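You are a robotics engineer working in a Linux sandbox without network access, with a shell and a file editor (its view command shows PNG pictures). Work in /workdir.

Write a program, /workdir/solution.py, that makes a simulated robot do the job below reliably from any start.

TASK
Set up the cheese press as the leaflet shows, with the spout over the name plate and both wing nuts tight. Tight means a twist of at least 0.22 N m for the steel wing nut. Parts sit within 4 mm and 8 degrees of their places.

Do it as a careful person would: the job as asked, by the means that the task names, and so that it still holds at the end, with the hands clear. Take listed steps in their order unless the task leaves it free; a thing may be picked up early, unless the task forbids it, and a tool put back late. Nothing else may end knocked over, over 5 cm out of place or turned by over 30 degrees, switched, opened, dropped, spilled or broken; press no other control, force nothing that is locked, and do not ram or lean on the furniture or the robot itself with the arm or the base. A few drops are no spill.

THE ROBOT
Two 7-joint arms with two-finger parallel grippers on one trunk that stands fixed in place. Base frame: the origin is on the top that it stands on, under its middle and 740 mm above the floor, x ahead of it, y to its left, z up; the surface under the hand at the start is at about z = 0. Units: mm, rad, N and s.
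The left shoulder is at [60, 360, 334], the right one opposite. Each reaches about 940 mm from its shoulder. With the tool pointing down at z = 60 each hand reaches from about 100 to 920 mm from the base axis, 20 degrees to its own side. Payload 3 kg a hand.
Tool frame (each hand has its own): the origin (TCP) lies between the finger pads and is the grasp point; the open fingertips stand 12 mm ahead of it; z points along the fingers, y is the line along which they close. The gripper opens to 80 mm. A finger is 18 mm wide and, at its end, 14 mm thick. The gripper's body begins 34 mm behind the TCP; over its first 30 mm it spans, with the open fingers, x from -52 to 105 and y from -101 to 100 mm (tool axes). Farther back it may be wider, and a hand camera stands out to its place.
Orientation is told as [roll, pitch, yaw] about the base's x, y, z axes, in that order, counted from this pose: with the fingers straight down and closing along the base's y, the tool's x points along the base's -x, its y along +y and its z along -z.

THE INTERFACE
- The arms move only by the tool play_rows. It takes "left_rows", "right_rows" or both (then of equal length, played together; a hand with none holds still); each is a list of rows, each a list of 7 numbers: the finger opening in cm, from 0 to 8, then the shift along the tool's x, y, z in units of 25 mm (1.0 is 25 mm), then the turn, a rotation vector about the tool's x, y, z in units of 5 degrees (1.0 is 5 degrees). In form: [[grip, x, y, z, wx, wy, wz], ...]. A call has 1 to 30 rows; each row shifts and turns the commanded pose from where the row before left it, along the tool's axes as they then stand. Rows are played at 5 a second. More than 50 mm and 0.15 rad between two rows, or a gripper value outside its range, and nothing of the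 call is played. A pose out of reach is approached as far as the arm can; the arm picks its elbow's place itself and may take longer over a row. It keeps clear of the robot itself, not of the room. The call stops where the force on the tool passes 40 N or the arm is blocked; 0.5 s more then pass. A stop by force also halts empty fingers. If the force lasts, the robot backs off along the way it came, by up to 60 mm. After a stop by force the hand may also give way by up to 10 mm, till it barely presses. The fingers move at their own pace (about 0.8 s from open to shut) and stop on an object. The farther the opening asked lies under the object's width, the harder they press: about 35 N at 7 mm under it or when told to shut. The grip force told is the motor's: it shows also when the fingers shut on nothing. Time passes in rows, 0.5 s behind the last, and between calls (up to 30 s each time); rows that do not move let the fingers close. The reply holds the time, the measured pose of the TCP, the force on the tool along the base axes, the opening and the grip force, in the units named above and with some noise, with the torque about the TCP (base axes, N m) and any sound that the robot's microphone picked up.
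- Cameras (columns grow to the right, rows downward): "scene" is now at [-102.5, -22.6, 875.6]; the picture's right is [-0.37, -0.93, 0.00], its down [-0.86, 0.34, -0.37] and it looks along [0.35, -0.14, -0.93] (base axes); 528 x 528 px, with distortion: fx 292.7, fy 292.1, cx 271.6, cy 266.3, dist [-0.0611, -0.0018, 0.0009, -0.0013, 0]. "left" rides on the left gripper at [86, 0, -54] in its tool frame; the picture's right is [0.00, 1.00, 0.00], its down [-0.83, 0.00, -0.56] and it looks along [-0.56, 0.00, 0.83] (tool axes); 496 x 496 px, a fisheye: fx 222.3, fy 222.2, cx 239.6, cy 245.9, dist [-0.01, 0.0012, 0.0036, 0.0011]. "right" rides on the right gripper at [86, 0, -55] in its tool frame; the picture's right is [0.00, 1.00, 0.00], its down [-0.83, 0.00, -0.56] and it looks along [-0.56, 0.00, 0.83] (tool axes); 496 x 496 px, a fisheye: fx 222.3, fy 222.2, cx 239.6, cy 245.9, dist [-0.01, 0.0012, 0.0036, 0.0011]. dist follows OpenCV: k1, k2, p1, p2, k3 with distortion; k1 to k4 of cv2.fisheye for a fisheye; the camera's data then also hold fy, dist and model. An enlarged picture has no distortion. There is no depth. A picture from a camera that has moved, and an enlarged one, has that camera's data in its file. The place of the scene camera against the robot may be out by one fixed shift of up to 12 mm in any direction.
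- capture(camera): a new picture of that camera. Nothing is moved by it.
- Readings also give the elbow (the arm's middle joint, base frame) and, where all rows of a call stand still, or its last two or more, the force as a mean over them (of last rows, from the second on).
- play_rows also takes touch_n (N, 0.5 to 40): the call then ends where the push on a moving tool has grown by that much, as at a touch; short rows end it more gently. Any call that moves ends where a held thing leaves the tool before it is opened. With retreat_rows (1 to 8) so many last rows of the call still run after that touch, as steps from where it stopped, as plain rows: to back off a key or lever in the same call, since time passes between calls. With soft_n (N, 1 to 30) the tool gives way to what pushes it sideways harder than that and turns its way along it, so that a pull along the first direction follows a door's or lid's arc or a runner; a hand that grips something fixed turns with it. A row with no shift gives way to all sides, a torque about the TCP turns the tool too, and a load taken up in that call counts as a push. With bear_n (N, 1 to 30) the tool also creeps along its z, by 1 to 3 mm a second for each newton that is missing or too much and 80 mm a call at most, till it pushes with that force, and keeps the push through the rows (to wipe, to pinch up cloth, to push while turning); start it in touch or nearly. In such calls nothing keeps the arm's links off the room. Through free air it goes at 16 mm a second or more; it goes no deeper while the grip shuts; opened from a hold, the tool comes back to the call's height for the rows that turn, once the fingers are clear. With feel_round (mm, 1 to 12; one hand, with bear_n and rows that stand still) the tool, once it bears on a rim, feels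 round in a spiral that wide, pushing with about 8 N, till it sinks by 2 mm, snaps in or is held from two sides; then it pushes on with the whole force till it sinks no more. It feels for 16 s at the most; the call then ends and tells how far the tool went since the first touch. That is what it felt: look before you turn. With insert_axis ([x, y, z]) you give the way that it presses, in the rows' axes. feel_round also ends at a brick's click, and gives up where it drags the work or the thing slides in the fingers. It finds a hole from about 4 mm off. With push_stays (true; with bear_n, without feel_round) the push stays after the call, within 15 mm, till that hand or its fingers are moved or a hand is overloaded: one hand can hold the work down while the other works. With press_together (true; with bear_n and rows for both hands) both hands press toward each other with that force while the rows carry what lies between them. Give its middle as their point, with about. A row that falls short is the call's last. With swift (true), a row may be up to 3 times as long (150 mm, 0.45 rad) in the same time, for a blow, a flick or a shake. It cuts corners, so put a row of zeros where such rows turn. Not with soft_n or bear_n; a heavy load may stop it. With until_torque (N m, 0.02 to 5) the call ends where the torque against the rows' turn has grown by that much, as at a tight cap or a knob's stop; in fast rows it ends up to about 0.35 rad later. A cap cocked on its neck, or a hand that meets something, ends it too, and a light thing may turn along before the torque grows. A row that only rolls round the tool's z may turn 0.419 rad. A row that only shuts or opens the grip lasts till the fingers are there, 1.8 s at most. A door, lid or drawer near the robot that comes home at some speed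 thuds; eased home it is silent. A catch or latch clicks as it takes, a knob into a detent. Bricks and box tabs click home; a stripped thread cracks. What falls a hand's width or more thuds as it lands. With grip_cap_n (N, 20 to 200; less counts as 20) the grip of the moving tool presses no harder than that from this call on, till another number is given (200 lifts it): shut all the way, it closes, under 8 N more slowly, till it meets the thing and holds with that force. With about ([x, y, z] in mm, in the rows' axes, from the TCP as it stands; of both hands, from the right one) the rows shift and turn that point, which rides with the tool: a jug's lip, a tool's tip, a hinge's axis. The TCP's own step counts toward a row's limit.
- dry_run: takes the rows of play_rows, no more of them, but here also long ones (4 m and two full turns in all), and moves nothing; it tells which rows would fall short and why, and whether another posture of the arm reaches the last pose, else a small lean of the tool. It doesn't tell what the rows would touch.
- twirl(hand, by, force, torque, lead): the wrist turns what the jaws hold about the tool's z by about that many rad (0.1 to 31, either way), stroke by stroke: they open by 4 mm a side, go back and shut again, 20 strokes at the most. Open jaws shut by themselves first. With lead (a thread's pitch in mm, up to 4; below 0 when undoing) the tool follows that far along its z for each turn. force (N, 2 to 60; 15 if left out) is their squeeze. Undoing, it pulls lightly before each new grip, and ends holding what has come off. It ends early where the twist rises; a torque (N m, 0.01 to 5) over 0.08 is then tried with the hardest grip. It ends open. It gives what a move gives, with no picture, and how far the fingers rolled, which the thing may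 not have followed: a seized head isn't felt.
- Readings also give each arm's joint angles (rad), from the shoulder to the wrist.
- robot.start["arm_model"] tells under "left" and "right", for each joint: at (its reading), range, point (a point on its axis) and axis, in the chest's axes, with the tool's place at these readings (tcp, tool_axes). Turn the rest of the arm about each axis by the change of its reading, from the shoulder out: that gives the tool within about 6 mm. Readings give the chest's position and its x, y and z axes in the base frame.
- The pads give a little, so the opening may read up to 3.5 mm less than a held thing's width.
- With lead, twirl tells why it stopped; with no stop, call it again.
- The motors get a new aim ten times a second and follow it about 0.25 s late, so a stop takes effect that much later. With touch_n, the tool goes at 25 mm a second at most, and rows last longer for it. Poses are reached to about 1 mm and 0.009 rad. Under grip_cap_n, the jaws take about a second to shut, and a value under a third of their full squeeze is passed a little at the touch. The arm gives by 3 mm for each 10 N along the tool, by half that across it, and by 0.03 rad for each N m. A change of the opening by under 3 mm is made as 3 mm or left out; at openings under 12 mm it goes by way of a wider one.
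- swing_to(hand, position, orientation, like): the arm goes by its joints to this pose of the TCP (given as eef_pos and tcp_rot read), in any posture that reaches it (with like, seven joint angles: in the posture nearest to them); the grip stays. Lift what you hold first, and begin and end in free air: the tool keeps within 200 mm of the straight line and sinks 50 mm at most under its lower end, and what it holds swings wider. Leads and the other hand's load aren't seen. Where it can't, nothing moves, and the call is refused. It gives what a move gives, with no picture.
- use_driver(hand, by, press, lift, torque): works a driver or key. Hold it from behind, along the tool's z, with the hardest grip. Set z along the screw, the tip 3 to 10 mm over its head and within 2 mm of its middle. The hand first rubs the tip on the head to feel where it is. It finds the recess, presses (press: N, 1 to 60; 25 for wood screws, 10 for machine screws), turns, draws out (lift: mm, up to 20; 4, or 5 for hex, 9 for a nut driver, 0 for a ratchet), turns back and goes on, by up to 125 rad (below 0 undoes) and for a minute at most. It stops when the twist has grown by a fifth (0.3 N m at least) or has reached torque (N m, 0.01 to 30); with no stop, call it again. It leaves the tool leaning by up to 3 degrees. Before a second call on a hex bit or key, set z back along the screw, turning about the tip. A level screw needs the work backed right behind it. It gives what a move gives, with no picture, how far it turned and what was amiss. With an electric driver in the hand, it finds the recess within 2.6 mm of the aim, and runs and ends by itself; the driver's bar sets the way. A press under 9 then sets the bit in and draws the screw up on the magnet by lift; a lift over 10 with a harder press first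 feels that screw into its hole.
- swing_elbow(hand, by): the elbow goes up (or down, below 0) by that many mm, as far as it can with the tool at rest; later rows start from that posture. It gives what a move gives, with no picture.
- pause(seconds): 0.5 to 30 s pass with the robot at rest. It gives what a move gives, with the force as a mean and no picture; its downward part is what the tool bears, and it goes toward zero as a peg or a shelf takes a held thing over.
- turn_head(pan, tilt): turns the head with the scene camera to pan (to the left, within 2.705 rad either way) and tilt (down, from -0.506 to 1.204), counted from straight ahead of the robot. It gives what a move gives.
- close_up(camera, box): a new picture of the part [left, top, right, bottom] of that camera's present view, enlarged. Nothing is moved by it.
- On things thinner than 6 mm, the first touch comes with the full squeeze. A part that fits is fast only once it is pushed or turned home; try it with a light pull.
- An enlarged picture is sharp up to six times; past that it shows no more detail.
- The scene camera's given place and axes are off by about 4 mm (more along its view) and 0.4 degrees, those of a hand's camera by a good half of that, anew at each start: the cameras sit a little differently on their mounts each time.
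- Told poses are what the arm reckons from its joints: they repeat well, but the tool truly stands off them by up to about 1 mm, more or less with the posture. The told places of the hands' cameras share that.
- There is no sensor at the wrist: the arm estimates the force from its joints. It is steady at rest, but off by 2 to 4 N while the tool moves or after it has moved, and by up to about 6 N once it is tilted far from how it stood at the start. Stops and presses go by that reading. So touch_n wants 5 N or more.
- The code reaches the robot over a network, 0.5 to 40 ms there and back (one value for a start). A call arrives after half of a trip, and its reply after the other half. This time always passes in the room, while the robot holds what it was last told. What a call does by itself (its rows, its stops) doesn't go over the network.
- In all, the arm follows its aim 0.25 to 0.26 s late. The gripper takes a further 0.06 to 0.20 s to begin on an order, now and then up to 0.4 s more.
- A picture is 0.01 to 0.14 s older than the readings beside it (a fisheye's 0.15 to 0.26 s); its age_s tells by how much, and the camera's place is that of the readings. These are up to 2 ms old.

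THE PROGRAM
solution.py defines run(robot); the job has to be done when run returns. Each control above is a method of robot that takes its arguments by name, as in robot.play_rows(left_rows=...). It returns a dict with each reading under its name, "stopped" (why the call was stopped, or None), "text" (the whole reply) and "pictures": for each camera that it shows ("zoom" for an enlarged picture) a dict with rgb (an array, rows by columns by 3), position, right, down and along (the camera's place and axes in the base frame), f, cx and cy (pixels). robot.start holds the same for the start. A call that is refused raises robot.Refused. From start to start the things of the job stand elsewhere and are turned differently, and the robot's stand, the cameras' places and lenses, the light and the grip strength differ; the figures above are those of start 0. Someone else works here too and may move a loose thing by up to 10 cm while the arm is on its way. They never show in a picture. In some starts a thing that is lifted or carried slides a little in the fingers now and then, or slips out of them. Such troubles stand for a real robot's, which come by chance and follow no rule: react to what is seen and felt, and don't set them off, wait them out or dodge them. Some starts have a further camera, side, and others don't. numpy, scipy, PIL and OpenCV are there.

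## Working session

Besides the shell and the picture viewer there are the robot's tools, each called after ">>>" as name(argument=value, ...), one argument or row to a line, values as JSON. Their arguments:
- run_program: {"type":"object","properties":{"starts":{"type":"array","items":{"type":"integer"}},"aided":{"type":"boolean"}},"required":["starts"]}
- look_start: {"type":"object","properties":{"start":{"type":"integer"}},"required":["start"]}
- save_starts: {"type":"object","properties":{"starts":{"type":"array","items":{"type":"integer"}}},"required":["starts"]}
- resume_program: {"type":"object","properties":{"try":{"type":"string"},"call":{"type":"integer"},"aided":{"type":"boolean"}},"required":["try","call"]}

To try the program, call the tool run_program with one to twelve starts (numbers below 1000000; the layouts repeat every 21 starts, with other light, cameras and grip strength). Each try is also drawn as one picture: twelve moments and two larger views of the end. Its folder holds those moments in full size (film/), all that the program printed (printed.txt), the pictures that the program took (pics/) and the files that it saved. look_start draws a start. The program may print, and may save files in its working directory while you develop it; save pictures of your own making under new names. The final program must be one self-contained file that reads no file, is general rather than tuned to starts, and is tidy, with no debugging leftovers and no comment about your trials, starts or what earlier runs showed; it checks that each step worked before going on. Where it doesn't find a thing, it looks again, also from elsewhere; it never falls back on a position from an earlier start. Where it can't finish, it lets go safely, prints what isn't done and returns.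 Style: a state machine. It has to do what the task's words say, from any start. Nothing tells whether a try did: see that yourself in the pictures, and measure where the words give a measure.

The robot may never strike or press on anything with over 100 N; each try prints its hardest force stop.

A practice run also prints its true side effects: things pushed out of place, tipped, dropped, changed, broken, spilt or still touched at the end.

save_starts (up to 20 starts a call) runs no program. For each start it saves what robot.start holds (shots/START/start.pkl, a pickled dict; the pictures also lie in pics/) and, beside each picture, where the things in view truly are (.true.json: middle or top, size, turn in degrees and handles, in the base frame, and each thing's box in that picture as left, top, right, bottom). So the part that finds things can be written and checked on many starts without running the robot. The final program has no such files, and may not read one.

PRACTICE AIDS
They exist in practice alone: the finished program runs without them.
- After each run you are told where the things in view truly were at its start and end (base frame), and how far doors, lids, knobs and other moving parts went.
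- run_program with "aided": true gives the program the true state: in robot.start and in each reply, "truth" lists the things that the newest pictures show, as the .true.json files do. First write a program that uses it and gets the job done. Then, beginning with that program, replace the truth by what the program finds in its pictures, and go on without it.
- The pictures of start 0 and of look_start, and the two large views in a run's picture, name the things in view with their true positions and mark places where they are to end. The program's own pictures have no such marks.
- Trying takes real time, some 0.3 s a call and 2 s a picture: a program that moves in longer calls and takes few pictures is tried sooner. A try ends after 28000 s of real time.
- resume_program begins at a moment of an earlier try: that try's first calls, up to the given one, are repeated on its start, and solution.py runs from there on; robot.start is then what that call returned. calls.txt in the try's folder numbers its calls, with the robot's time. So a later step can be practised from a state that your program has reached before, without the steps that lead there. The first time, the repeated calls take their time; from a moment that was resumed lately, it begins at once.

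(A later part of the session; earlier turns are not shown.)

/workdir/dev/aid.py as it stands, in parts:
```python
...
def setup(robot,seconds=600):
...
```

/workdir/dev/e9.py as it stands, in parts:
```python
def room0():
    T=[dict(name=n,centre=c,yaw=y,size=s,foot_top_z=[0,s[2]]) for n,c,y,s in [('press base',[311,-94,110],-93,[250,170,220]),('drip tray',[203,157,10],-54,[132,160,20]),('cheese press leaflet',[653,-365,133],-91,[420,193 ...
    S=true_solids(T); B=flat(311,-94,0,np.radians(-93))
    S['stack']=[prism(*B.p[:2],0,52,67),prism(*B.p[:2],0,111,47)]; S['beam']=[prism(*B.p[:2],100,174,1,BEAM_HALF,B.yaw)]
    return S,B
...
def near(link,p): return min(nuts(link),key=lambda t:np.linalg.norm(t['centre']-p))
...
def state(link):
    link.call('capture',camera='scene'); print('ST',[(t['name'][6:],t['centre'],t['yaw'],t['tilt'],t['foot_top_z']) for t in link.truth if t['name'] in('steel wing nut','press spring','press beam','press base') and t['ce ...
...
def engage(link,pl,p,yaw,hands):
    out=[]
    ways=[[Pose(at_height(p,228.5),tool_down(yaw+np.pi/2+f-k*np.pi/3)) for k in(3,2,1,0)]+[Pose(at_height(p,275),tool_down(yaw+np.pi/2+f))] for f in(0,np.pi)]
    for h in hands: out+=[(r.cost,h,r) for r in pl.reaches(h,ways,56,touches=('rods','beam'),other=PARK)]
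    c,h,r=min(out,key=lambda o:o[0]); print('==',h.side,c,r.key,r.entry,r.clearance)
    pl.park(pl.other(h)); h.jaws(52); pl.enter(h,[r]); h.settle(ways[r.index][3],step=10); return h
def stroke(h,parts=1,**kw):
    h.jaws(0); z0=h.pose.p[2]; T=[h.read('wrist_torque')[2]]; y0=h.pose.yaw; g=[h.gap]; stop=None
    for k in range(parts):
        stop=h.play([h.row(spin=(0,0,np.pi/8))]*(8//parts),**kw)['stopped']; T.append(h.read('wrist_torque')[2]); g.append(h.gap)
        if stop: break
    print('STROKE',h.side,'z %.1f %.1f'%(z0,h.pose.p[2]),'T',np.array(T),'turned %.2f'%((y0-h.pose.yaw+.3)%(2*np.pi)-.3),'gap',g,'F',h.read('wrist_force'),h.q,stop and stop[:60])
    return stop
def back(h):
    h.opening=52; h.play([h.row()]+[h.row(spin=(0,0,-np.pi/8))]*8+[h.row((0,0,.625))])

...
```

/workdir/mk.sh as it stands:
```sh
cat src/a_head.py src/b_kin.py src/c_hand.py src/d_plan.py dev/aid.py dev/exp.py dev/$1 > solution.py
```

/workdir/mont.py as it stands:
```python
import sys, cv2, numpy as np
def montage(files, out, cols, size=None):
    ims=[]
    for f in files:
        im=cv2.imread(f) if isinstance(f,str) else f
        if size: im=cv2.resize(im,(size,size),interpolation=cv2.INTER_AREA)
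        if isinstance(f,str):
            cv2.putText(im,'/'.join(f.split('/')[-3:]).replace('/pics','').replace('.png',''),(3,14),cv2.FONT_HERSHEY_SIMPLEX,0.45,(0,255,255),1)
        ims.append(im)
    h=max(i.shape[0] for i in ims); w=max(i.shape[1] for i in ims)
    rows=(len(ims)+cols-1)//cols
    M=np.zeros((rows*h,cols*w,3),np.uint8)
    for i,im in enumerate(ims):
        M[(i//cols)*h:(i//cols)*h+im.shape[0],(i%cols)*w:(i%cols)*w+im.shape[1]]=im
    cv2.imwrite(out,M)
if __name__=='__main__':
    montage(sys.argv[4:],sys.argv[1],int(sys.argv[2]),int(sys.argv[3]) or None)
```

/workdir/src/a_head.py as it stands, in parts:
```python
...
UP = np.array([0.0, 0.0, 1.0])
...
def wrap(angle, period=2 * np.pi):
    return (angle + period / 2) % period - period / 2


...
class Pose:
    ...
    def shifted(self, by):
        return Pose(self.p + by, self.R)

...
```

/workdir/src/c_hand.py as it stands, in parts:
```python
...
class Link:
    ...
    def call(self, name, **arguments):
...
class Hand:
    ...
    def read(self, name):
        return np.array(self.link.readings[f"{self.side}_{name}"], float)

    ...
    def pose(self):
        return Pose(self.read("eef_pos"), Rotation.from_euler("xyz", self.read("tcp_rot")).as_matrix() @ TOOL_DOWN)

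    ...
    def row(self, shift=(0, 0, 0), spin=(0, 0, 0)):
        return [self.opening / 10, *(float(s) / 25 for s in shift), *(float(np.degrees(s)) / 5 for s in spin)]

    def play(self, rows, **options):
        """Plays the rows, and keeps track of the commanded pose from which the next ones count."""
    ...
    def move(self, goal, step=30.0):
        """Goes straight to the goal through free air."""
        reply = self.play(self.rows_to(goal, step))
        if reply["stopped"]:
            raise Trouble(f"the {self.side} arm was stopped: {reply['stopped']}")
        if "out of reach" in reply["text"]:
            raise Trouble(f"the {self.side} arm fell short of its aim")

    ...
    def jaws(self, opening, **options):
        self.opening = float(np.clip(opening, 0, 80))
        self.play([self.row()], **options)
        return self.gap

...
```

>>> resume_program(
  try="024_start0",
  call=250,
  aided=true,
)

```text
start 0: the program ran to its end; ended at 515 s after 107 calls; force stops 0; side effects: none; picture: runs/026_start0/film.png
truly, at the start (base frame, mm): press base middle [311.0, -94.0, 110.0], turned -93.0 degrees; drip tray middle [141.0, 159.0, 10.0], turned -54.0 degrees; curd hoop middle [522.0, -27.0, 38.0], turned 119.0 degrees; follower disc middle [173.0, -608.0, 18.0], turned -178.0 degrees; pusher block middle [327.0, 158.0, 26.0], turned -165.0 degrees; press beam middle [407.0, -448.0, 11.0], turned 57.0 degrees; press spring middle [288.0, -387.0, 16.0], turned 48.0 degrees; press spring middle [215.0, -255.0, 16.0], turned 158.0 degrees; steel wing nut middle [142.0, -194.0, 9.0], turned -22.0 degrees; steel wing nut middle [261.0, -504.0, 9.0], turned 119.0 degrees; cheese press leaflet middle [653.0, -365.0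, 133.0], turned -91.0 degrees; canning jar middle [690.0, 280.0, 84.0], turned -76.0 degrees; canning jar middle [620.0, -730.0, 63.0], turned -104.0 degrees; canning jar middle [680.0, 400.0, 63.0], turned -90.0 degrees
truly, at the end (base frame, mm): press base middle [222.0, -156.0, 110.0], turned -17.0 degrees; drip tray middle [203.0, 157.0, 10.0], turned -54.0 degrees; curd hoop middle [222.0, -158.0, 70.0], turned 165.0 degrees; follower disc middle [221.0, -158.0, 98.0], turned -136.0 degrees; pusher block middle [221.0, -159.0, 118.0], turned -105.0 degrees; press beam middle [222.0, -157.0, 155.0], turned -17.0 degrees; press spring middle [137.0, -130.0, 182.0], turned 57.0 degrees; press spring middle [306.0, -182.0, 182.0], turned -76.0 degrees; steel wing nut middle [137.0, -130.0, 220.0], turned -122.0 degrees; steel wing nut middle [306.0, -182.0, 213.0], turned -46.0 degrees
-0.17 -0.31  2.57 -0.07  0.73 -0.27] None
  #94 play_ r t488.8 p[314.7, -6.0, 222.7] r[-0.005, 0.004, -1.859] F[-0.2, -0.1, 1.8] T[0.12, 0.08, 0.11] g51.6/0    
  #95 play_ r t490.1 p[314.7, -6.0, 222.7] r[-0.005, 0.003, -1.862] F[-0.8, 0.1, 0.9] T[0.13, 0.17, 0.0] g0.0/25    
  #96 play_ r t492.2 p[314.7, -5.8, 222.2] r[0.0, -0.002, 1.27] F[-0.1, -0.4, 2.2] T[0.1, 0.04, 0.14] g0.0/24    
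STROKE right z 222.7 222.2 T [0.   0.14] turned 3.15 gap [0.0, 0.0] F [-0.1 -0.4  2.2] [ 1.24 -0.17 -0.29  2.57 -0.07  0.73 -0.27] None
  #97 play_ r t495.3 p[313.9, -5.6, 221.4] r[-0.004, 0.005, -1.864] F[-0.9, -0.3, 1.6] T[0.04, 0.08, 0.12] g52.2/0    
  #98 play_ r t496.6 p[314.5, -5.7, 221.5] r[-0.003, 0.005, -1.866] F[-1.9, -0.5, 1.5] T[0.03, -0.02, 0.21] g0.0/20    
  #99 play_ r t498.8 p[314.5, -5.6, 221.4] r[0.004, -0.004, 1.274] F[-0.8, -1.7, 3.0] T[0.01, -0.22, 0.24] g0.0/20    
STROKE right z 221.5 221.4 T [0.21 0.24] turned 3.14 gap [0.0, 0.0] F [-0.8 -1.7  3. ] [ 1.28 -0.17 -0.34  2.57 -0.08  0.73 -0.27] None
  #100 play_ r t501.9 p[314.1, -5.2, 221.6] r[-0.005, 0.005, -1.859] F[0.1, 0.0, 2.9] T[0.03, -0.05, 0.04] g52.2/0    
  #101 play_ r t503.0 p[314.1, -5.3, 221.6] r[-0.005, 0.005, -1.859] F[0.2, 0.0, 2.8] T[0.03, -0.04, 0.06] g0.0/24    
  #102 play_ r t505.1 p[314.6, -5.2, 221.1] r[0.005, -0.005, 1.269] F[-2.9, 0.2, 1.0] T[0.24, -0.19, 0.05] g0.0/24    
STROKE right z 221.6 221.1 T [0.06 0.05] turned 3.16 gap [0.0, 0.0] F [-2.9  0.2  1. ] [ 1.27 -0.17 -0.33  2.57 -0.07  0.73 -0.27] None
  #103 play_ r t508.0 p[314.7, -5.7, 220.2] r[-0.005, 0.005, -1.866] F[-1.3, -0.2, 0.8] T[0.19, -0.1, 0.2] g52.2/0    
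  #104 play_ r t509.4 p[314.7, -5.7, 220.1] r[-0.005, 0.005, -1.864] F[-1.3, -0.3, 0.7] T[0.2, -0.1, 0.21] g0.0/24    
  #105 play_ r t511.5 p[314.9, -5.4, 220.6] r[0.003, -0.007, 1.271] F[-0.3, -0.5, 3.0] T[0.07, -0.03, 0.06] g0.0/24    
STROKE right z 220.1 220.6 T [0.21 0.06] turned 3.15 gap [0.0, 0.0] F [-0.3 -0.5  3. ] [ 1.27 -0.17 -0.33  2.58 -0.07  0.72 -0.27] None
  #106 play_ r t514.6 p[313.9, -5.6, 219.8] r[0.0, 0.004, -1.859] F[-0.8, 0.1, 1.4] T[0.18, -0.04, 0.16] g51.6/0    
ST [('base', [222.0, -156.0, 110.0], -17.0, 0, [0.0, 220.0]), ('beam', [222.0, -157.0, 155.0], -17.0, 0, [144.0, 166.0]), ('spring', [137.0, -130.0, 182.0], 57.0, 0, [166.0, 198.0]), ('spring', [306.0, -182.0, 182.0], -76.0, 0, [166.0, 198.0]), ('wing nut', [137.0, -130.0, 220.0], -122.0, 0, [209.0, 232.0]), ('wing nut', [306.0, -182.0, 213.0], -46.0, 0, [202.0, 225.0])]
```

```bash
cd /workdir; grep -E "^(STROKE|ST |==)" runs/026_start0/printed.txt | cut -c1-420 | head -24; grep -n "heard" runs/026_start0/printed.txt | head; sed -n 44,72p runs/026_start0/printed.txt | cut -c1-200; ls runs/026_start0
```

```text
== left 1.5501931385857448 [ 1.14  0.26 -0.    2.01  0.    0.87 -2.52] [ 1.48  0.21 -0.36  1.97  0.09  0.98  0.56] 16.0888671875
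STROKE left z 228.2 227.6 T [-0.11 -0.03] turned 3.15 gap [41.2, 41.2] F [-2.5  5.3  0.6] [ 1.15  0.26 -0.    2.02  0.    0.87 -2.53] None
STROKE left z 228.0 227.5 T [-0.02 -0.07] turned 3.15 gap [41.2, 41.2] F [-2.6  5.2  1.8] [ 1.1   0.26  0.04  2.02 -0.01  0.87 -2.52] None
STROKE left z 227.1 226.4 T [-0.2  -0.13] turned 3.15 gap [41.2, 41.2] F [ 0.3  2.9 -1.1] [ 1.05  0.26  0.09  2.02 -0.03  0.87 -2.51] None
STROKE left z 226.5 226.1 T [-0.11 -0.01] turned 3.15 gap [41.2, 41.2] F [-1.2  4.4 -1.3] [ 1.09  0.26  0.05  2.02 -0.02  0.87 -2.52] None
STROKE left z 225.7 225.2 T [-0.17 -0.03] turned 3.15 gap [41.2, 41.2] F [0.6 2.6 0.9] [ 1.06  0.26  0.09  2.02 -0.03  0.87 -2.51] None
STROKE left z 225.3 224.7 T [-0.06  0.01] turned 3.14 gap [41.2, 41.2] F [-1.9  5.  -1. ] [ 1.09  0.26  0.06  2.02 -0.01  0.87 -2.52] None
STROKE left z 225.3 224.7 T [-0.02 -0.17] turned 3.14 gap [41.2, 41.2] F [-0.3  3.8 -0.3] [ 1.07  0.26  0.08  2.02 -0.03  0.86 -2.51] None
STROKE left z 224.5 223.7 T [-0.2  -0.05] turned 3.15 gap [41.2, 41.2] F [1.3 4.3 0.5] [ 1.08  0.26  0.07  2.02 -0.02  0.86 -2.51] None
STROKE left z 223.5 222.9 T [-0.06 -0.08] turned 3.15 gap [41.2, 41.2] F [-1.9  5.2 -0.7] [ 1.06  0.26  0.09  2.02 -0.03  0.87 -2.51] None
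STROKE left z 223.4 222.9 T [-0.19 -0.02] turned 3.15 gap [41.0, 40.8] F [0.6 4.8 1.6] [ 1.05  0.26  0.09  2.02 -0.03  0.85 -2.51] None
STROKE left z 222.3 221.6 T [-0.22 -0.07] turned 3.14 gap [41.0, 41.0] F [-0.7  3.3 -0.4] [ 1.03  0.27  0.12  2.02 -0.04  0.86 -2.5 ] None
STROKE left z 221.6 221.1 T [-0.18  0.24] turned 3.13 gap [41.0, 41.4] F [ 0.1  2.  -1.3] [ 1.01  0.27  0.13  2.02 -0.04  0.86 -2.48] None
STROKE left z 221.5 221.5 T [-0.1  -0.14] turned 1.18 gap [41.2, 14.8] F [-0.5 -1.6 -1.6] [ 1.26  0.27 -0.12  2.01  0.04  0.86 -0.59] stopped in row 4 (left hand): the held thing left the tool; 
STROKE left z 221.3 220.7 T [-0.17  1.1 ] turned 3.11 gap [14.6, 26.0] F [-1.1  5.7  1.1] [ 1.91  0.38 -0.81  2.    0.35  0.9  -0.76] None
STROKE left z 220.1 220.1 T [1.1  1.17] turned 3.14 gap [25.6, 25.0] F [-1.9 -1.8 -0.4] [ 1.9   0.38 -0.81  2.    0.35  0.9  -0.76] None
ST [('base', [222.0, -156.0, 110.0], -17.0, 0, [0.0, 220.0]), ('beam', [222.0, -157.0, 155.0], -17.0, 0, [144.0, 166.0]), ('spring', [137.0, -130.0, 182.0], 57.0, 0, [166.0, 198.0]), ('spring', [306.0, -182.0, 182.0], -76.0, 0, [166.0, 198.0]), ('wing nut', [137.0, -130.0, 220.0], -122.0, 0, [209.0, 232.0]), ('wing nut', [306.0, -182.0, 213.0], -46.0, 0, [202.0, 225.0])]
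== right 1.8548135442649183 [ 1.34 -0.19 -0.4   2.56 -0.11  0.76 -0.25] [ 1.68 -0.34 -0.72  2.51 -0.28  0.92 -3.25] 16.263168334960938
STROKE right z 228.3 228.5 T [0.09 0.03] turned 3.14 gap [0.0, 0.0] F [-1.5 -0.7  2.2] [ 1.3  -0.19 -0.35  2.57 -0.09  0.75 -0.26] None
STROKE right z 228.3 228.1 T [0.04 0.02] turned 3.15 gap [0.0, 0.0] F [-1.8 -0.4  2. ] [ 1.26 -0.18 -0.32  2.57 -0.08  0.75 -0.26] None
STROKE right z 227.7 227.5 T [-0.01  0.16] turned 3.15 gap [0.0, 0.0] F [-1.2 -1.6  2.4] [ 1.3  -0.19 -0.36  2.57 -0.09  0.74 -0.26] None
STROKE right z 227.3 227.2 T [0.18 0.22] turned 3.15 gap [0.0, 0.0] F [-0.4  0.2  1.5] [ 1.26 -0.18 -0.32  2.57 -0.08  0.75 -0.26] None
STROKE right z 226.5 226.4 T [0.14 0.05] turned 3.15 gap [0.0, 0.0] F [-1.5 -0.2  1.2] [ 1.26 -0.18 -0.31  2.57 -0.08  0.75 -0.27] None
STROKE right z 225.9 226.0 T [ 0.18 -0.07] turned 3.15 gap [0.0, 0.0] F [-0.9 -2.5  2.2] [ 1.3  -0.18 -0.36  2.57 -0.08  0.74 -0.26] None
  #34 play_ l t362.1 p[308.0, -180.4, 223.4] r[0.005, 0.0, -0.525] F[-0.7, 3.5, 0.1] T[-0.05, 0.03, -0.19] g41.0/35    
  #35 play_ l t364.2 p[307.8, -180.2, 222.9] r[0.002, 0.002, 2.613] F[0.6, 4.8, 1.6] T[-0.24, 0.18, -0.02] g40.8/35    
STROKE left z 223.4 222.9 T [-0.19 -0.02] turned 3.15 gap [41.0, 40.8] F [0.6 4.8 1.6] [ 1.05  0.26  0.09  2.02 -0.03  0.85 -2.51] None
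  #36 play_ l t367.8 p[307.4, -181.5, 222.0] r[0.0, -0.002, -0.524] F[-0.7, 0.6, -0.3] T[-0.06, 0.08, -0.19] g52.0/0    
  #37 play_ l t369.2 p[308.0, -180.4, 222.3] r[0.002, 0.0, -0.524] F[-0.3, 3.4, 0.6] T[-0.12, 0.05, -0.22] g41.0/35    
  #38 play_ l t371.3 p[307.7, -180.6, 221.6] r[0.0, 0.0, 2.615] F[-0.7, 3.3, -0.4] T[-0.21, 0.06, -0.07] g41.0/35    
STROKE left z 222.3 221.6 T [-0.22 -0.07] turned 3.14 gap [41.0, 41.0] F [-0.7  3.3 -0.4] [ 1.03  0.27  0.12  2.02 -0.04  0.86 -2.5 ] None
  #39 play_ l t374.0 p[308.2, -181.1, 221.4] r[0.003, 0.001, -0.524] F[-0.4, -0.1, -0.9] T[-0.03, 0.13, -0.11] g52.0/0    
  #40 play_ l t375.7 p[308.5, -180.8, 221.6] r[0.005, 0.001, -0.524] F[-0.1, 3.2, -0.2] T[-0.02, 0.1, -0.18] g41.0/35    
  #41 play_ l t377.8 p[308.6, -180.8, 221.1] r[0.0, -0.002, 2.629] F[0.1, 2.0, -1.3] T[0.08, -0.02, 0.24] g41.4/35    
STROKE left z 221.6 221.1 T [-0.18  0.24] turned 3.13 gap [41.0, 41.4] F [ 0.1  2.  -1.3] [ 1.01  0.27  0.13  2.02 -0.04  0.86 -2.48] None
  #42 play_ l t380.5 p[307.7, -181.5, 221.6] r[-0.004, 0.002, -0.52] F[0.0, 0.4, -1.7] T[-0.05, 0.16, -0.12] g52.4/0    
  #43 play_ l t382.1 p[308.3, -180.7, 221.5] r[-0.002, 0.003, -0.522] F[0.7, 3.1, 0.7] T[-0.05, 0.18, -0.1] g41.2/35    
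  #44 play_ l t383.2 p[308.0, -181.3, 221.5] r[-0.002, 0.002, -1.7] F[-0.5, -1.6, -1.6] T[0.21, -0.12, -0.14] g14.8/35  ['stopped in row 4 (left hand): the held thing left the tool; the commanded pose
STROKE left z 221.5 221.5 T [-0.1  -0.14] turned 1.18 gap [41.2, 14.8] F [-0.5 -1.6 -1.6] [ 1.26  0.27 -0.12  2.01  0.04  0.86 -0.59] stopped in row 4 (left hand): the held thing left the tool; 
  #45 play_ l t386.7 p[307.7, -181.0, 221.3] r[0.007, 0.0, 1.443] F[0.8, 0.5, 0.2] T[-0.04, 0.16, -0.18] g51.8/0    
  #46 play_ l t388.0 p[308.0, -181.0, 221.3] r[0.005, 0.0, 1.443] F[1.1, 0.0, -0.1] T[-0.03, 0.14, -0.17] g14.6/34    
  #47 play_ l t390.1 p[308.5, -180.7, 220.7] r[0.002, 0.003, -1.668] F[-1.1, 5.7, 1.1] T[-0.12, -0.01, 1.1] g26.0/35    
STROKE left z 221.3 220.7 T [-0.17  1.1 ] turned 3.11 gap [14.6, 26.0] F [-1.1  5.7  1.1] [ 1.91  0.38 -0.81  2.    0.35  0.9  -0.76] None
  #48 play_ l t393.1 p[307.7, -181.5, 220.2] r[0.0, -0.002, 1.445] F[0.9, -0.1, -0.2] T[0.08, 0.31, -0.01] g52.0/0    
  #49 play_ l t394.2 p[308.4, -180.9, 220.1] r[0.0, -0.002, 1.48] F[3.0, 1.2, 0.2] T[0.03, 0.28, 1.1] g25.6/35    
  #50 play_ l t396.3 p[306.7, -182.4, 220.1] r[-0.002, 0.0, -1.663] F[-1.9, -1.8, -0.4] T[-0.18, 0.03, 1.17] g25.0/35    
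STROKE left z 220.1 220.1 T [1.1  1.17] turned 3.14 gap [25.6, 25.0] F [-1.9 -1.8 -0.4] [ 1.9   0.38 -0.81  2.    0.35  0.9  -0.76] None
  #51 play_ l t399.2 p[307.6, -181.4, 220.0] r[-0.002, 0.0, 1.442] F[0.4, 1.5, -0.4] T[-0.18, 0.07, -0.08] g52.0/0    
ST [('base', [222.0, -156.0, 110.0], -17.0, 0, [0.0, 220.0]), ('beam', [222.0, -157.0, 155.0], -17.0, 0, [144.0, 166.0]), ('spring', [137.0, -130.0, 182.0], 57.0, 0, [166.0, 198.0]), ('spring', [306.0
  #53 play_ l t400.4 p[307.1, -181.2, 269.9] r[0.0, 0.0, 1.438] F[-0.6, -0.4, -1.0] T[0.13, 0.07, -0.29] g52.0/0    
== right 1.8548135442649183 [ 1.34 -0.19 -0.4   2.56 -0.11  0.76 -0.25] [ 1.68 -0.34 -0.72  2.51 -0.28  0.92 -3.25] 16.263168334960938
  #54 swing l t403.1 p[504.0, 33.0, 393.6] r[0.147, 0.384, 0.656] F[-0.4, -1.0, -2.0] T[-0.02, -0.03, -0.3] g52.0/0   qerr 0.01 [ 1.16  0.19 -0.7   1.69  0.39  1.62  1.04]
  #55 swing l t405.7 p[422.3, 360.2, 700.2] r[0.0, -0.005, -0.002] F[0.4, -0.4, -0.4] T[-0.01, 0.18, -0.08] g52.0/0   qerr 0.01 [ 0.01 -0.35 -0.01  1.45 -0.    2.04  0.  ]
calls.txt
film
film.png
pics
printed.txt
solution.py
```

View /workdir/runs/026_start0/film.png

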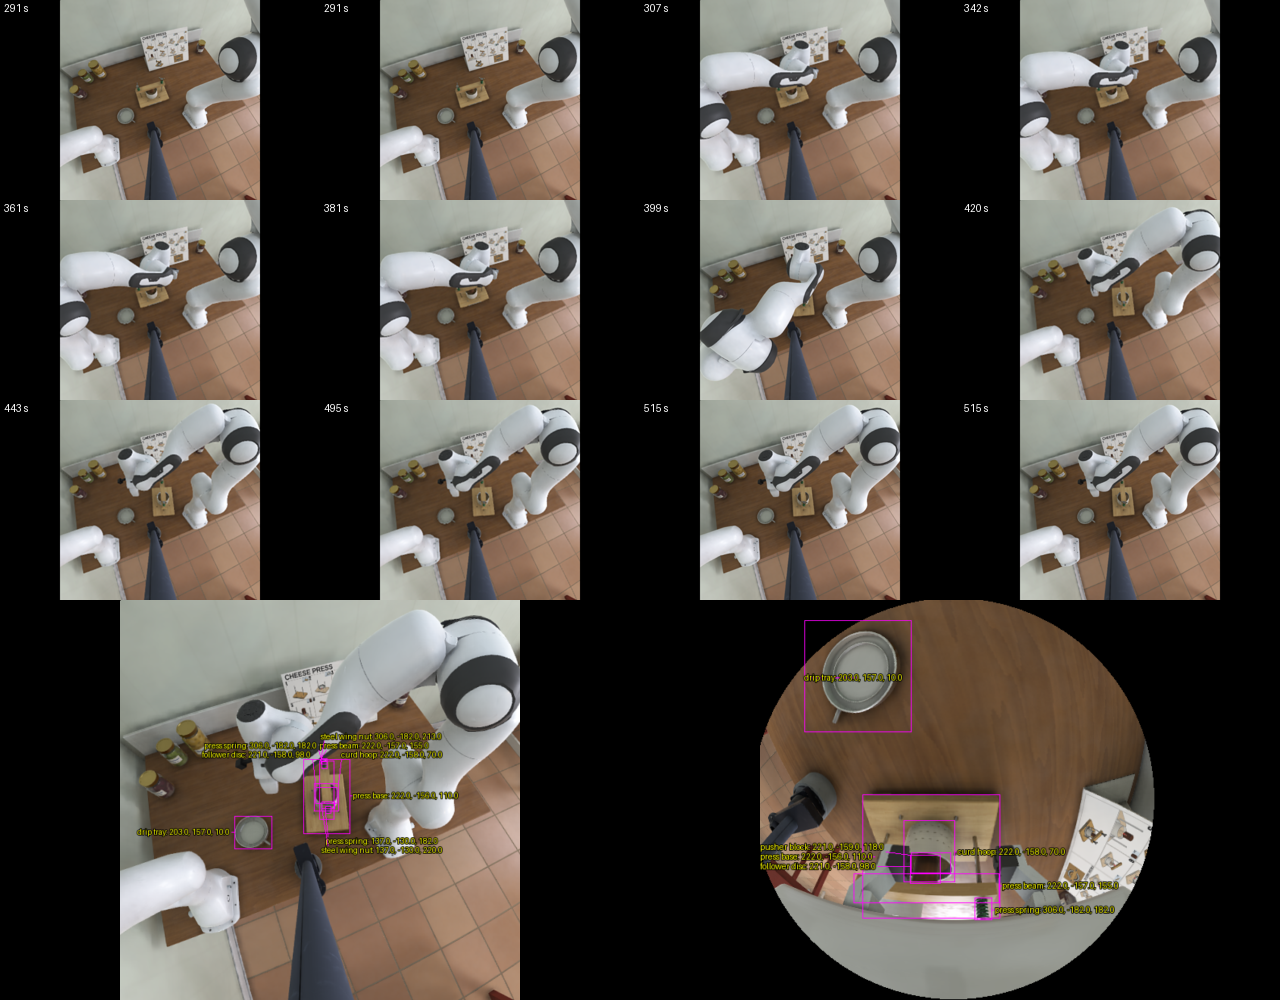

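```bash
cd /workdir
cp dev/nutx.py dev/e9.py; cat >> dev/e9.py <<'EOF'

def run(robot):
    link,L,R,pl=setup(robot,900); pl.solids,B=room0()
    h=engage(link,pl,[307.6,-181,0],np.radians(-120),[L])
    for k in range(11):
        stroke(h); back(h)
    h.jaws(0); h.play([h.row(spin=(0,0,np.pi/8))]*4); a=np.pi/2
    for k in range(60):
        d=.15 if a<2.6 else .03
        h.play([h.row(spin=(0,0,d))]); a+=d
        T=h.read('wrist_torque')[2]; print('STEP %.2f yaw %.3f T %.2f gap %.1f'%(a,h.pose.yaw,T,h.gap))
        if T>.3 and k%2: state(link)
        if h.gap<39.5 or a>3.6: break
    state(link); h.jaws(56); h.move(h.aim.shifted(UP*50)); state(link)
    t=near(link,np.array([314,-5,220]))
    h=engage(link,pl,t['centre'],np.radians(t['yaw']),[L])
    for k in range(11):
        stroke(h); back(h)
    h.jaws(0,grip_cap_n=20); h.play([h.row(spin=(0,0,np.pi/8))]*4); y0=h.pose.yaw
    for k in range(4):
        r=h.play([h.row(spin=(0,0,.07))]*30,until_torque=.45); print('SLOW',wrap(y0-h.pose.yaw),h.read('wrist_torque')[2],h.gap,r['stopped'])
        link.call('pause',seconds=.5); print(link.readings['left_wrist_torque']); state(link)
        if r['stopped']:
            h.jaws(50); h.play([h.row(spin=(0,0,-.1))]); h.jaws(0)
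    h.jaws(56); h.move(h.aim.shifted(UP*50)); state(link)
EOF
sh mk.sh e9.py
```

```text
(no output)
```

>>> resume_program(
  try="024_start0",
  call=250,
  aided=true,
)

```text
start 0: the program ran to its end; ended at 531 s after 153 calls; force stops 0; side effects: none; picture: runs/027_start0/film.png
truly, at the start (base frame, mm): press base middle [311.0, -94.0, 110.0], turned -93.0 degrees; drip tray middle [141.0, 159.0, 10.0], turned -54.0 degrees; curd hoop middle [522.0, -27.0, 38.0], turned 119.0 degrees; follower disc middle [173.0, -608.0, 18.0], turned -178.0 degrees; pusher block middle [327.0, 158.0, 26.0], turned -165.0 degrees; press beam middle [407.0, -448.0, 11.0], turned 57.0 degrees; press spring middle [288.0, -387.0, 16.0], turned 48.0 degrees; press spring middle [215.0, -255.0, 16.0], turned 158.0 degrees; steel wing nut middle [142.0, -194.0, 9.0], turned -22.0 degrees; steel wing nut middle [261.0, -504.0, 9.0], turned 119.0 degrees; cheese press leaflet middle [653.0, -365.0, 133.0], turned -91.0 degrees; canning jar middle [690.0, 280.0, 84.0], turned -76.0 degrees; canning jar middle [620.0, -730.0, 63.0], turned -104.0 degrees; canning jar middle [680.0, 400.0, 63.0], turned -90.0 degrees
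truly, at the end (base frame, mm): press base middle [311.0, -93.0, 110.0], turned -92.0 degrees; drip tray middle [203.0, 157.0, 10.0], turned -54.0 degrees; curd hoop middle [311.0, -93.0, 70.0], turned 88.0 degrees; follower disc middle [311.0, -92.0, 98.0], turned 147.0 degrees; pusher block middle [310.0, -92.0, 118.0], turned 178.0 degrees; press beam middle [311.0, -93.0, 155.0], turned -92.0 degrees; press spring middle [313.0, -5.0, 182.0], turned -19.0 degrees; press spring middle [307.0, -181.0, 182.0], turned -152.0 degrees; steel wing nut middle [314.0, -5.0, 213.0], turned -125.0 degrees; steel wing nut middle [308.0, -181.0, 213.0], turned -121.0 degrees
is now the measured one
[0.0, 0.13, 0.11]
ST [('base', [311.0, -93.0, 110.0], -92.0, 0, [0.0, 220.0]), ('beam', [311.0, -93.0, 155.0], -92.0, 0, [144.0, 166.0]), ('spring', [313.0, -5.0, 182.0], -19.0, 0, [166.0, 198.0]), ('spring', [307.0, -181.0, 182.0], -152.0, 0, [166.0, 198.0]), ('wing nut', [314.0, -5.0, 213.0], -125.0, 0, [202.0, 225.0]), ('wing nut', [308.0, -181.0, 213.0], -121.0, 0, [202.0, 225.0])]
  #142 play_ l t519.4 p[314.1, -4.4, 221.0] r[0.0, 0.0, -2.76] F[-0.3, -0.7, -0.3] T[0.01, 0.14, -0.01] g49.8/0    
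  #143 play_ l t520.1 p[313.9, -4.5, 220.9] r[0.0, 0.0, -2.66] F[-0.3, 1.0, -0.6] T[-0.17, 0.03, -0.07] g49.8/0    
  #144 play_ l t522.5 p[313.9, -4.5, 220.8] r[0.0, 0.0, -2.66] F[-0.6, 1.1, -0.4] T[-0.17, 0.0, -0.06] g15.2/21    
  #145 play_ l t523.6 p[314.1, -4.4, 220.8] r[0.0, 0.0, -2.763] F[-0.8, -0.1, -1.5] T[-0.15, 0.06, 0.11] g16.0/21 {'until_torque': 0.45} ['stopped in row 3 (left hand): the torque grew by the amount asked; the commanded pose is now the measured one']  
SLOW 2.465 0.11 16.0 stopped in row 3 (left hand): the torque grew by the amount asked; the commanded pose is now the measured one
[-0.12, 0.03, 0.11]
ST [('base', [311.0, -93.0, 110.0], -92.0, 0, [0.0, 220.0]), ('beam', [311.0, -93.0, 155.0], -92.0, 0, [144.0, 166.0]), ('spring', [313.0, -5.0, 182.0], -19.0, 0, [166.0, 198.0]), ('spring', [307.0, -181.0, 182.0], -152.0, 0, [166.0, 198.0]), ('wing nut', [314.0, -5.0, 213.0], -125.0, 0, [202.0, 225.0]), ('wing nut', [308.0, -181.0, 213.0], -121.0, 0, [202.0, 225.0])]
  #148 play_ l t525.5 p[313.9, -4.6, 220.6] r[0.0, 0.0, -2.761] F[-0.7, 0.4, -1.6] T[-0.14, 0.05, -0.04] g49.8/0    
  #149 play_ l t526.2 p[313.8, -4.6, 220.5] r[0.0, -0.001, -2.66] F[0.3, -0.2, -1.4] T[-0.02, 0.07, 0.04] g49.8/0    
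  #150 play_ l t528.5 p[313.9, -4.6, 220.4] r[0.0, -0.002, -2.667] F[-0.1, 0.0, -0.8] T[-0.01, 0.05, 0.0] g15.2/20    
  #151 play_ l t529.7 p[313.9, -4.6, 220.3] r[0.0, -0.002, -2.667] F[-0.2, 0.2, -1.0] T[-0.02, 0.04, -0.02] g56.2/0    
  #152 play_ l t530.8 p[313.9, -4.5, 270.8] r[0.0, -0.002, -2.667] F[0.0, 0.5, -1.1] T[-0.06, 0.13, -0.29] g56.2/0    
ST [('base', [311.0, -93.0, 110.0], -92.0, 0, [0.0, 220.0]), ('beam', [311.0, -93.0, 155.0], -92.0, 0, [144.0, 166.0]), ('spring', [313.0, -5.0, 182.0], -19.0, 0, [166.0, 198.0]), ('spring', [307.0, -181.0, 182.0], -152.0, 0, [166.0, 198.0]), ('wing nut', [314.0, -5.0, 213.0], -125.0, 0, [202.0, 225.0]), ('wing nut', [308.0, -181.0, 213.0], -121.0, 0, [202.0, 225.0])]
```

```bash
cd /workdir; grep -E "^(STEP|ST |==|SLOW|\[)" runs/027_start0/printed.txt | sed -e "s/('beam.*('wing nut', \(.*\)('wing nut'/\1/" | cut -c1-250; grep -c heard runs/027_start0/printed.txt; tail -n 32 runs/027_start0/printed.txt | grep '#' | cut -c1-200
```

```text
== left 1.5501931385857448 [ 1.14  0.26 -0.    2.01  0.    0.87 -2.52] [ 1.48  0.21 -0.36  1.97  0.09  0.98  0.56] 16.0888671875
STEP 1.72 yaw 0.896 T -0.05 gap 41.0
STEP 1.87 yaw 0.751 T -0.01 gap 41.0
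STEP 2.02 yaw 0.599 T -0.23 gap 41.0
STEP 2.17 yaw 0.449 T -0.06 gap 41.0
STEP 2.32 yaw 0.300 T -0.06 gap 41.0
STEP 2.47 yaw 0.145 T -0.04 gap 41.0
STEP 2.62 yaw 0.004 T 0.19 gap 41.0
STEP 2.65 yaw -0.027 T 0.12 gap 41.0
STEP 2.68 yaw -0.058 T 0.17 gap 41.0
STEP 2.71 yaw -0.091 T 0.08 gap 41.0
STEP 2.74 yaw -0.114 T 0.19 gap 41.0
STEP 2.77 yaw -0.149 T 0.19 gap 41.0
STEP 2.80 yaw -0.172 T 0.17 gap 41.0
STEP 2.83 yaw -0.206 T 0.09 gap 41.0
STEP 2.86 yaw -0.236 T 0.27 gap 41.0
STEP 2.89 yaw -0.262 T 0.34 gap 41.0
ST [('base', [311.0, -93.0, 110.0], -92.0, 0, [0.0, 220.0]), [314.0, -5.0, 220.0], 163.0, 0, [209.0, 232.0]), , [308.0, -181.0, 213.0], -112.0, 0, [202.0, 225.0])]
STEP 2.92 yaw -0.290 T 0.28 gap 41.0
STEP 2.95 yaw -0.322 T 0.22 gap 41.0
STEP 2.98 yaw -0.353 T 0.32 gap 41.0
STEP 3.01 yaw -0.379 T 0.16 gap 41.0
STEP 3.04 yaw -0.413 T 0.28 gap 41.0
STEP 3.07 yaw -0.438 T 0.32 gap 41.0
ST [('base', [311.0, -93.0, 110.0], -92.0, 0, [0.0, 220.0]), [314.0, -5.0, 220.0], 163.0, 0, [209.0, 232.0]), , [308.0, -181.0, 213.0], -121.0, 0, [202.0, 225.0])]
STEP 3.10 yaw -0.472 T 0.20 gap 41.2
STEP 3.13 yaw -0.501 T 0.28 gap 41.2
STEP 3.16 yaw -0.529 T 0.28 gap 41.2
STEP 3.19 yaw -0.555 T 0.36 gap 41.2
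ST [('base', [311.0, -93.0, 110.0], -92.0, 0, [0.0, 220.0]), [314.0, -5.0, 220.0], 163.0, 0, [209.0, 232.0]), , [308.0, -181.0, 213.0], -121.0, 0, [202.0, 225.0])]
STEP 3.22 yaw -0.587 T 0.25 gap 41.2
STEP 3.25 yaw -0.615 T 0.33 gap 41.2
ST [('base', [311.0, -93.0, 110.0], -92.0, 0, [0.0, 220.0]), [314.0, -5.0, 220.0], 163.0, 0, [209.0, 232.0]), , [308.0, -181.0, 213.0], -121.0, 0, [202.0, 225.0])]
STEP 3.28 yaw -0.648 T 0.24 gap 40.8
STEP 3.31 yaw -0.681 T 0.13 gap 40.8
STEP 3.34 yaw -0.709 T 0.13 gap 40.8
STEP 3.37 yaw -0.742 T 0.16 gap 40.8
STEP 3.40 yaw -0.777 T 0.04 gap 40.4
STEP 3.43 yaw -0.807 T 0.03 gap 40.2
STEP 3.46 yaw -0.842 T -0.09 gap 40.0
STEP 3.49 yaw -0.868 T -0.04 gap 39.8
STEP 3.52 yaw -0.905 T -0.13 gap 39.6
STEP 3.55 yaw -0.936 T -0.10 gap 39.2
ST [('base', [311.0, -93.0, 110.0], -92.0, 0, [0.0, 220.0]), [314.0, -5.0, 220.0], 163.0, 0, [209.0, 232.0]), , [308.0, -181.0, 213.0], -121.0, 0, [202.0, 225.0])]
ST [('base', [311.0, -93.0, 110.0], -92.0, 0, [0.0, 220.0]), [314.0, -5.0, 220.0], 163.0, 0, [209.0, 232.0]), , [308.0, -181.0, 213.0], -121.0, 0, [202.0, 225.0])]
== left 5.330418738091866 [ 0.19 -0.21  0.78  2.54  0.21  0.77 -1.06] [-0.22 -0.56  1.13  2.45  0.59  1.03  1.79] 5.254852294921875
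SLOW 0.9729999999999999 -0.41 22.0 stopped in row 14 (left hand): the held thing left the tool; the commanded pose is now the measured one
[-0.14, 0.0, -0.25]
ST [('base', [311.0, -93.0, 110.0], -92.0, 0, [0.0, 220.0]), [314.0, -5.0, 213.0], -106.0, 0, [202.0, 225.0]), , [308.0, -181.0, 213.0], -121.0, 0, [202.0, 225.0])]
SLOW 2.46 0.12 15.8 stopped in row 25 (left hand): the torque grew by the amount asked; the commanded pose is now the measured one
[0.06, 0.01, 0.13]
ST [('base', [311.0, -93.0, 110.0], -92.0, 0, [0.0, 220.0]), [314.0, -5.0, 213.0], -125.0, 0, [202.0, 225.0]), , [308.0, -181.0, 213.0], -121.0, 0, [202.0, 225.0])]
SLOW 2.463 0.12 16.0 stopped in row 3 (left hand): the torque grew by the amount asked; the commanded pose is now the measured one
[0.0, 0.13, 0.11]
ST [('base', [311.0, -93.0, 110.0], -92.0, 0, [0.0, 220.0]), [314.0, -5.0, 213.0], -125.0, 0, [202.0, 225.0]), , [308.0, -181.0, 213.0], -121.0, 0, [202.0, 225.0])]
SLOW 2.465 0.11 16.0 stopped in row 3 (left hand): the torque grew by the amount asked; the commanded pose is now the measured one
[-0.12, 0.03, 0.11]
ST [('base', [311.0, -93.0, 110.0], -92.0, 0, [0.0, 220.0]), [314.0, -5.0, 213.0], -125.0, 0, [202.0, 225.0]), , [308.0, -181.0, 213.0], -121.0, 0, [202.0, 225.0])]
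ST [('base', [311.0, -93.0, 110.0], -92.0, 0, [0.0, 220.0]), [314.0, -5.0, 213.0], -125.0, 0, [202.0, 225.0]), , [308.0, -181.0, 213.0], -121.0, 0, [202.0, 225.0])]
0
  #126 play_ l t495.1 p[313.8, -4.5, 221.2] r[0.003, 0.002, -0.298] F[-1.3, 0.7, -0.5] T[0.01, 0.14, -0.03] g41.6/21    
  #127 play_ l t499.2 p[313.8, -5.1, 221.4] r[0.002, 0.0, -1.271] F[2.0, 0.4, -0.2] T[0.0, -0.1, -0.41] g22.0/10 {'until_torque': 0.45} ['stopped in row 14 (left hand): the held thing left the tool; t
  #130 play_ l t501.4 p[314.1, -4.8, 221.3] r[0.004, 0.002, -1.274] F[0.3, 1.3, -0.3] T[-0.16, 0.04, -0.1] g49.8/0    
  #131 play_ l t502.1 p[314.1, -4.7, 221.2] r[0.003, 0.002, -1.17] F[0.8, -0.3, 0.0] T[-0.03, 0.13, -0.11] g49.8/0    
  #132 play_ l t504.4 p[314.1, -5.0, 221.0] r[0.003, 0.002, -1.171] F[1.0, 0.0, 0.0] T[-0.04, 0.03, -0.14] g15.6/20    
  #133 play_ l t511.4 p[314.1, -4.3, 221.3] r[-0.002, 0.0, -2.758] F[0.6, -1.4, 0.0] T[0.06, 0.01, 0.12] g15.8/21 {'until_torque': 0.45} ['stopped in row 25 (left hand): the torque grew by the amount 
  #136 play_ l t513.3 p[314.1, -4.3, 221.3] r[-0.002, 0.0, -2.766] F[-0.5, -1.6, -0.1] T[0.08, -0.01, 0.0] g49.8/0    
  #137 play_ l t514.0 p[314.0, -4.4, 221.1] r[-0.002, 0.0, -2.663] F[-0.9, 0.4, -0.8] T[-0.02, -0.03, -0.17] g49.8/0    
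  #138 play_ l t516.1 p[314.0, -4.4, 221.0] r[-0.002, 0.0, -2.663] F[-0.9, 0.3, -0.7] T[-0.03, -0.06, -0.15] g15.2/20    
  #139 play_ l t517.2 p[314.1, -4.4, 221.0] r[0.0, 0.0, -2.761] F[-0.7, -1.2, -0.2] T[0.03, 0.11, 0.12] g16.0/21 {'until_torque': 0.45} ['stopped in row 3 (left hand): the torque grew by the amount as
  #142 play_ l t519.4 p[314.1, -4.4, 221.0] r[0.0, 0.0, -2.76] F[-0.3, -0.7, -0.3] T[0.01, 0.14, -0.01] g49.8/0    
  #143 play_ l t520.1 p[313.9, -4.5, 220.9] r[0.0, 0.0, -2.66] F[-0.3, 1.0, -0.6] T[-0.17, 0.03, -0.07] g49.8/0    
  #144 play_ l t522.5 p[313.9, -4.5, 220.8] r[0.0, 0.0, -2.66] F[-0.6, 1.1, -0.4] T[-0.17, 0.0, -0.06] g15.2/21    
  #145 play_ l t523.6 p[314.1, -4.4, 220.8] r[0.0, 0.0, -2.763] F[-0.8, -0.1, -1.5] T[-0.15, 0.06, 0.11] g16.0/21 {'until_torque': 0.45} ['stopped in row 3 (left hand): the torque grew by the amount a
  #148 play_ l t525.5 p[313.9, -4.6, 220.6] r[0.0, 0.0, -2.761] F[-0.7, 0.4, -1.6] T[-0.14, 0.05, -0.04] g49.8/0    
  #149 play_ l t526.2 p[313.8, -4.6, 220.5] r[0.0, -0.001, -2.66] F[0.3, -0.2, -1.4] T[-0.02, 0.07, 0.04] g49.8/0    
  #150 play_ l t528.5 p[313.9, -4.6, 220.4] r[0.0, -0.002, -2.667] F[-0.1, 0.0, -0.8] T[-0.01, 0.05, 0.0] g15.2/20    
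  #151 play_ l t529.7 p[313.9, -4.6, 220.3] r[0.0, -0.002, -2.667] F[-0.2, 0.2, -1.0] T[-0.02, 0.04, -0.02] g56.2/0    
  #152 play_ l t530.8 p[313.9, -4.5, 270.8] r[0.0, -0.002, -2.667] F[0.0, 0.5, -1.1] T[-0.06, 0.13, -0.29] g56.2/0    
```

```bash
cd /workdir; ls runs/016_start0/pics/*.png runs/017_start0/pics/*.png | xargs -n1 basename | tr '\n' ' '; python mont.py pics/m1.png 5 320 $(ls runs/017_start0/pics/*.png | head -25)
```

```text
000_left.png 000_right.png 000_scene.png 007_right.png 008_zoom.png 016_right.png 017_zoom.png 024_right.png 025_zoom.png 031_right.png 037_left.png 038_zoom.png 044_left.png 045_zoom.png 049_left.png 050_zoom.png 056_left.png 063_right.png 064_zoom.png 070_right.png 071_zoom.png 082_right.png 083_zoom.png 089_right.png 092_right.png 093_zoom.png 102_right.png 103_zoom.png 107_right.png 108_zoom.png 114_right.png 118_right.png 119_zoom.png 125_right.png 126_zoom.png 130_right.png 131_zoom.png 137_right.png 143_left.png 144_zoom.png 152_left.png 153_zoom.png 160_left.png 161_zoom.png 167_left.png 171_left.png 172_zoom.png 180_left.png 181_zoom.png 187_left.png 188_zoom.png 193_left.png 197_scene.png 198_zoom.png 000_left.png 000_right.png 000_scene.png 007_right.png 013_right.png 014_zoom.png 021_right.png 022_zoom.png 028_right.png 035_left.png 041_left.png 042_zoom.png 048_left.png 049_zoom.png 055_left.png 061_right.png 068_right.png 069_zoom.png 080_right.png 081_zoom.png 087_right.png 091_right.png 098_right.png 099_zoom.png 104_right.png 105_zoom.png 111_right.png 115_right.png 123_right.png 124_zoom.png 129_right.png 130_zoom.png 136_right.png 142_left.png 150_left.png 151_zoom.png 158_left.png 159_zoom.png 164_left.png 169_left.png 174_left.png 175_zoom.png 183_left.png 184_zoom.png 190_left.png 193_scene.png 194_zoom.png 
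```

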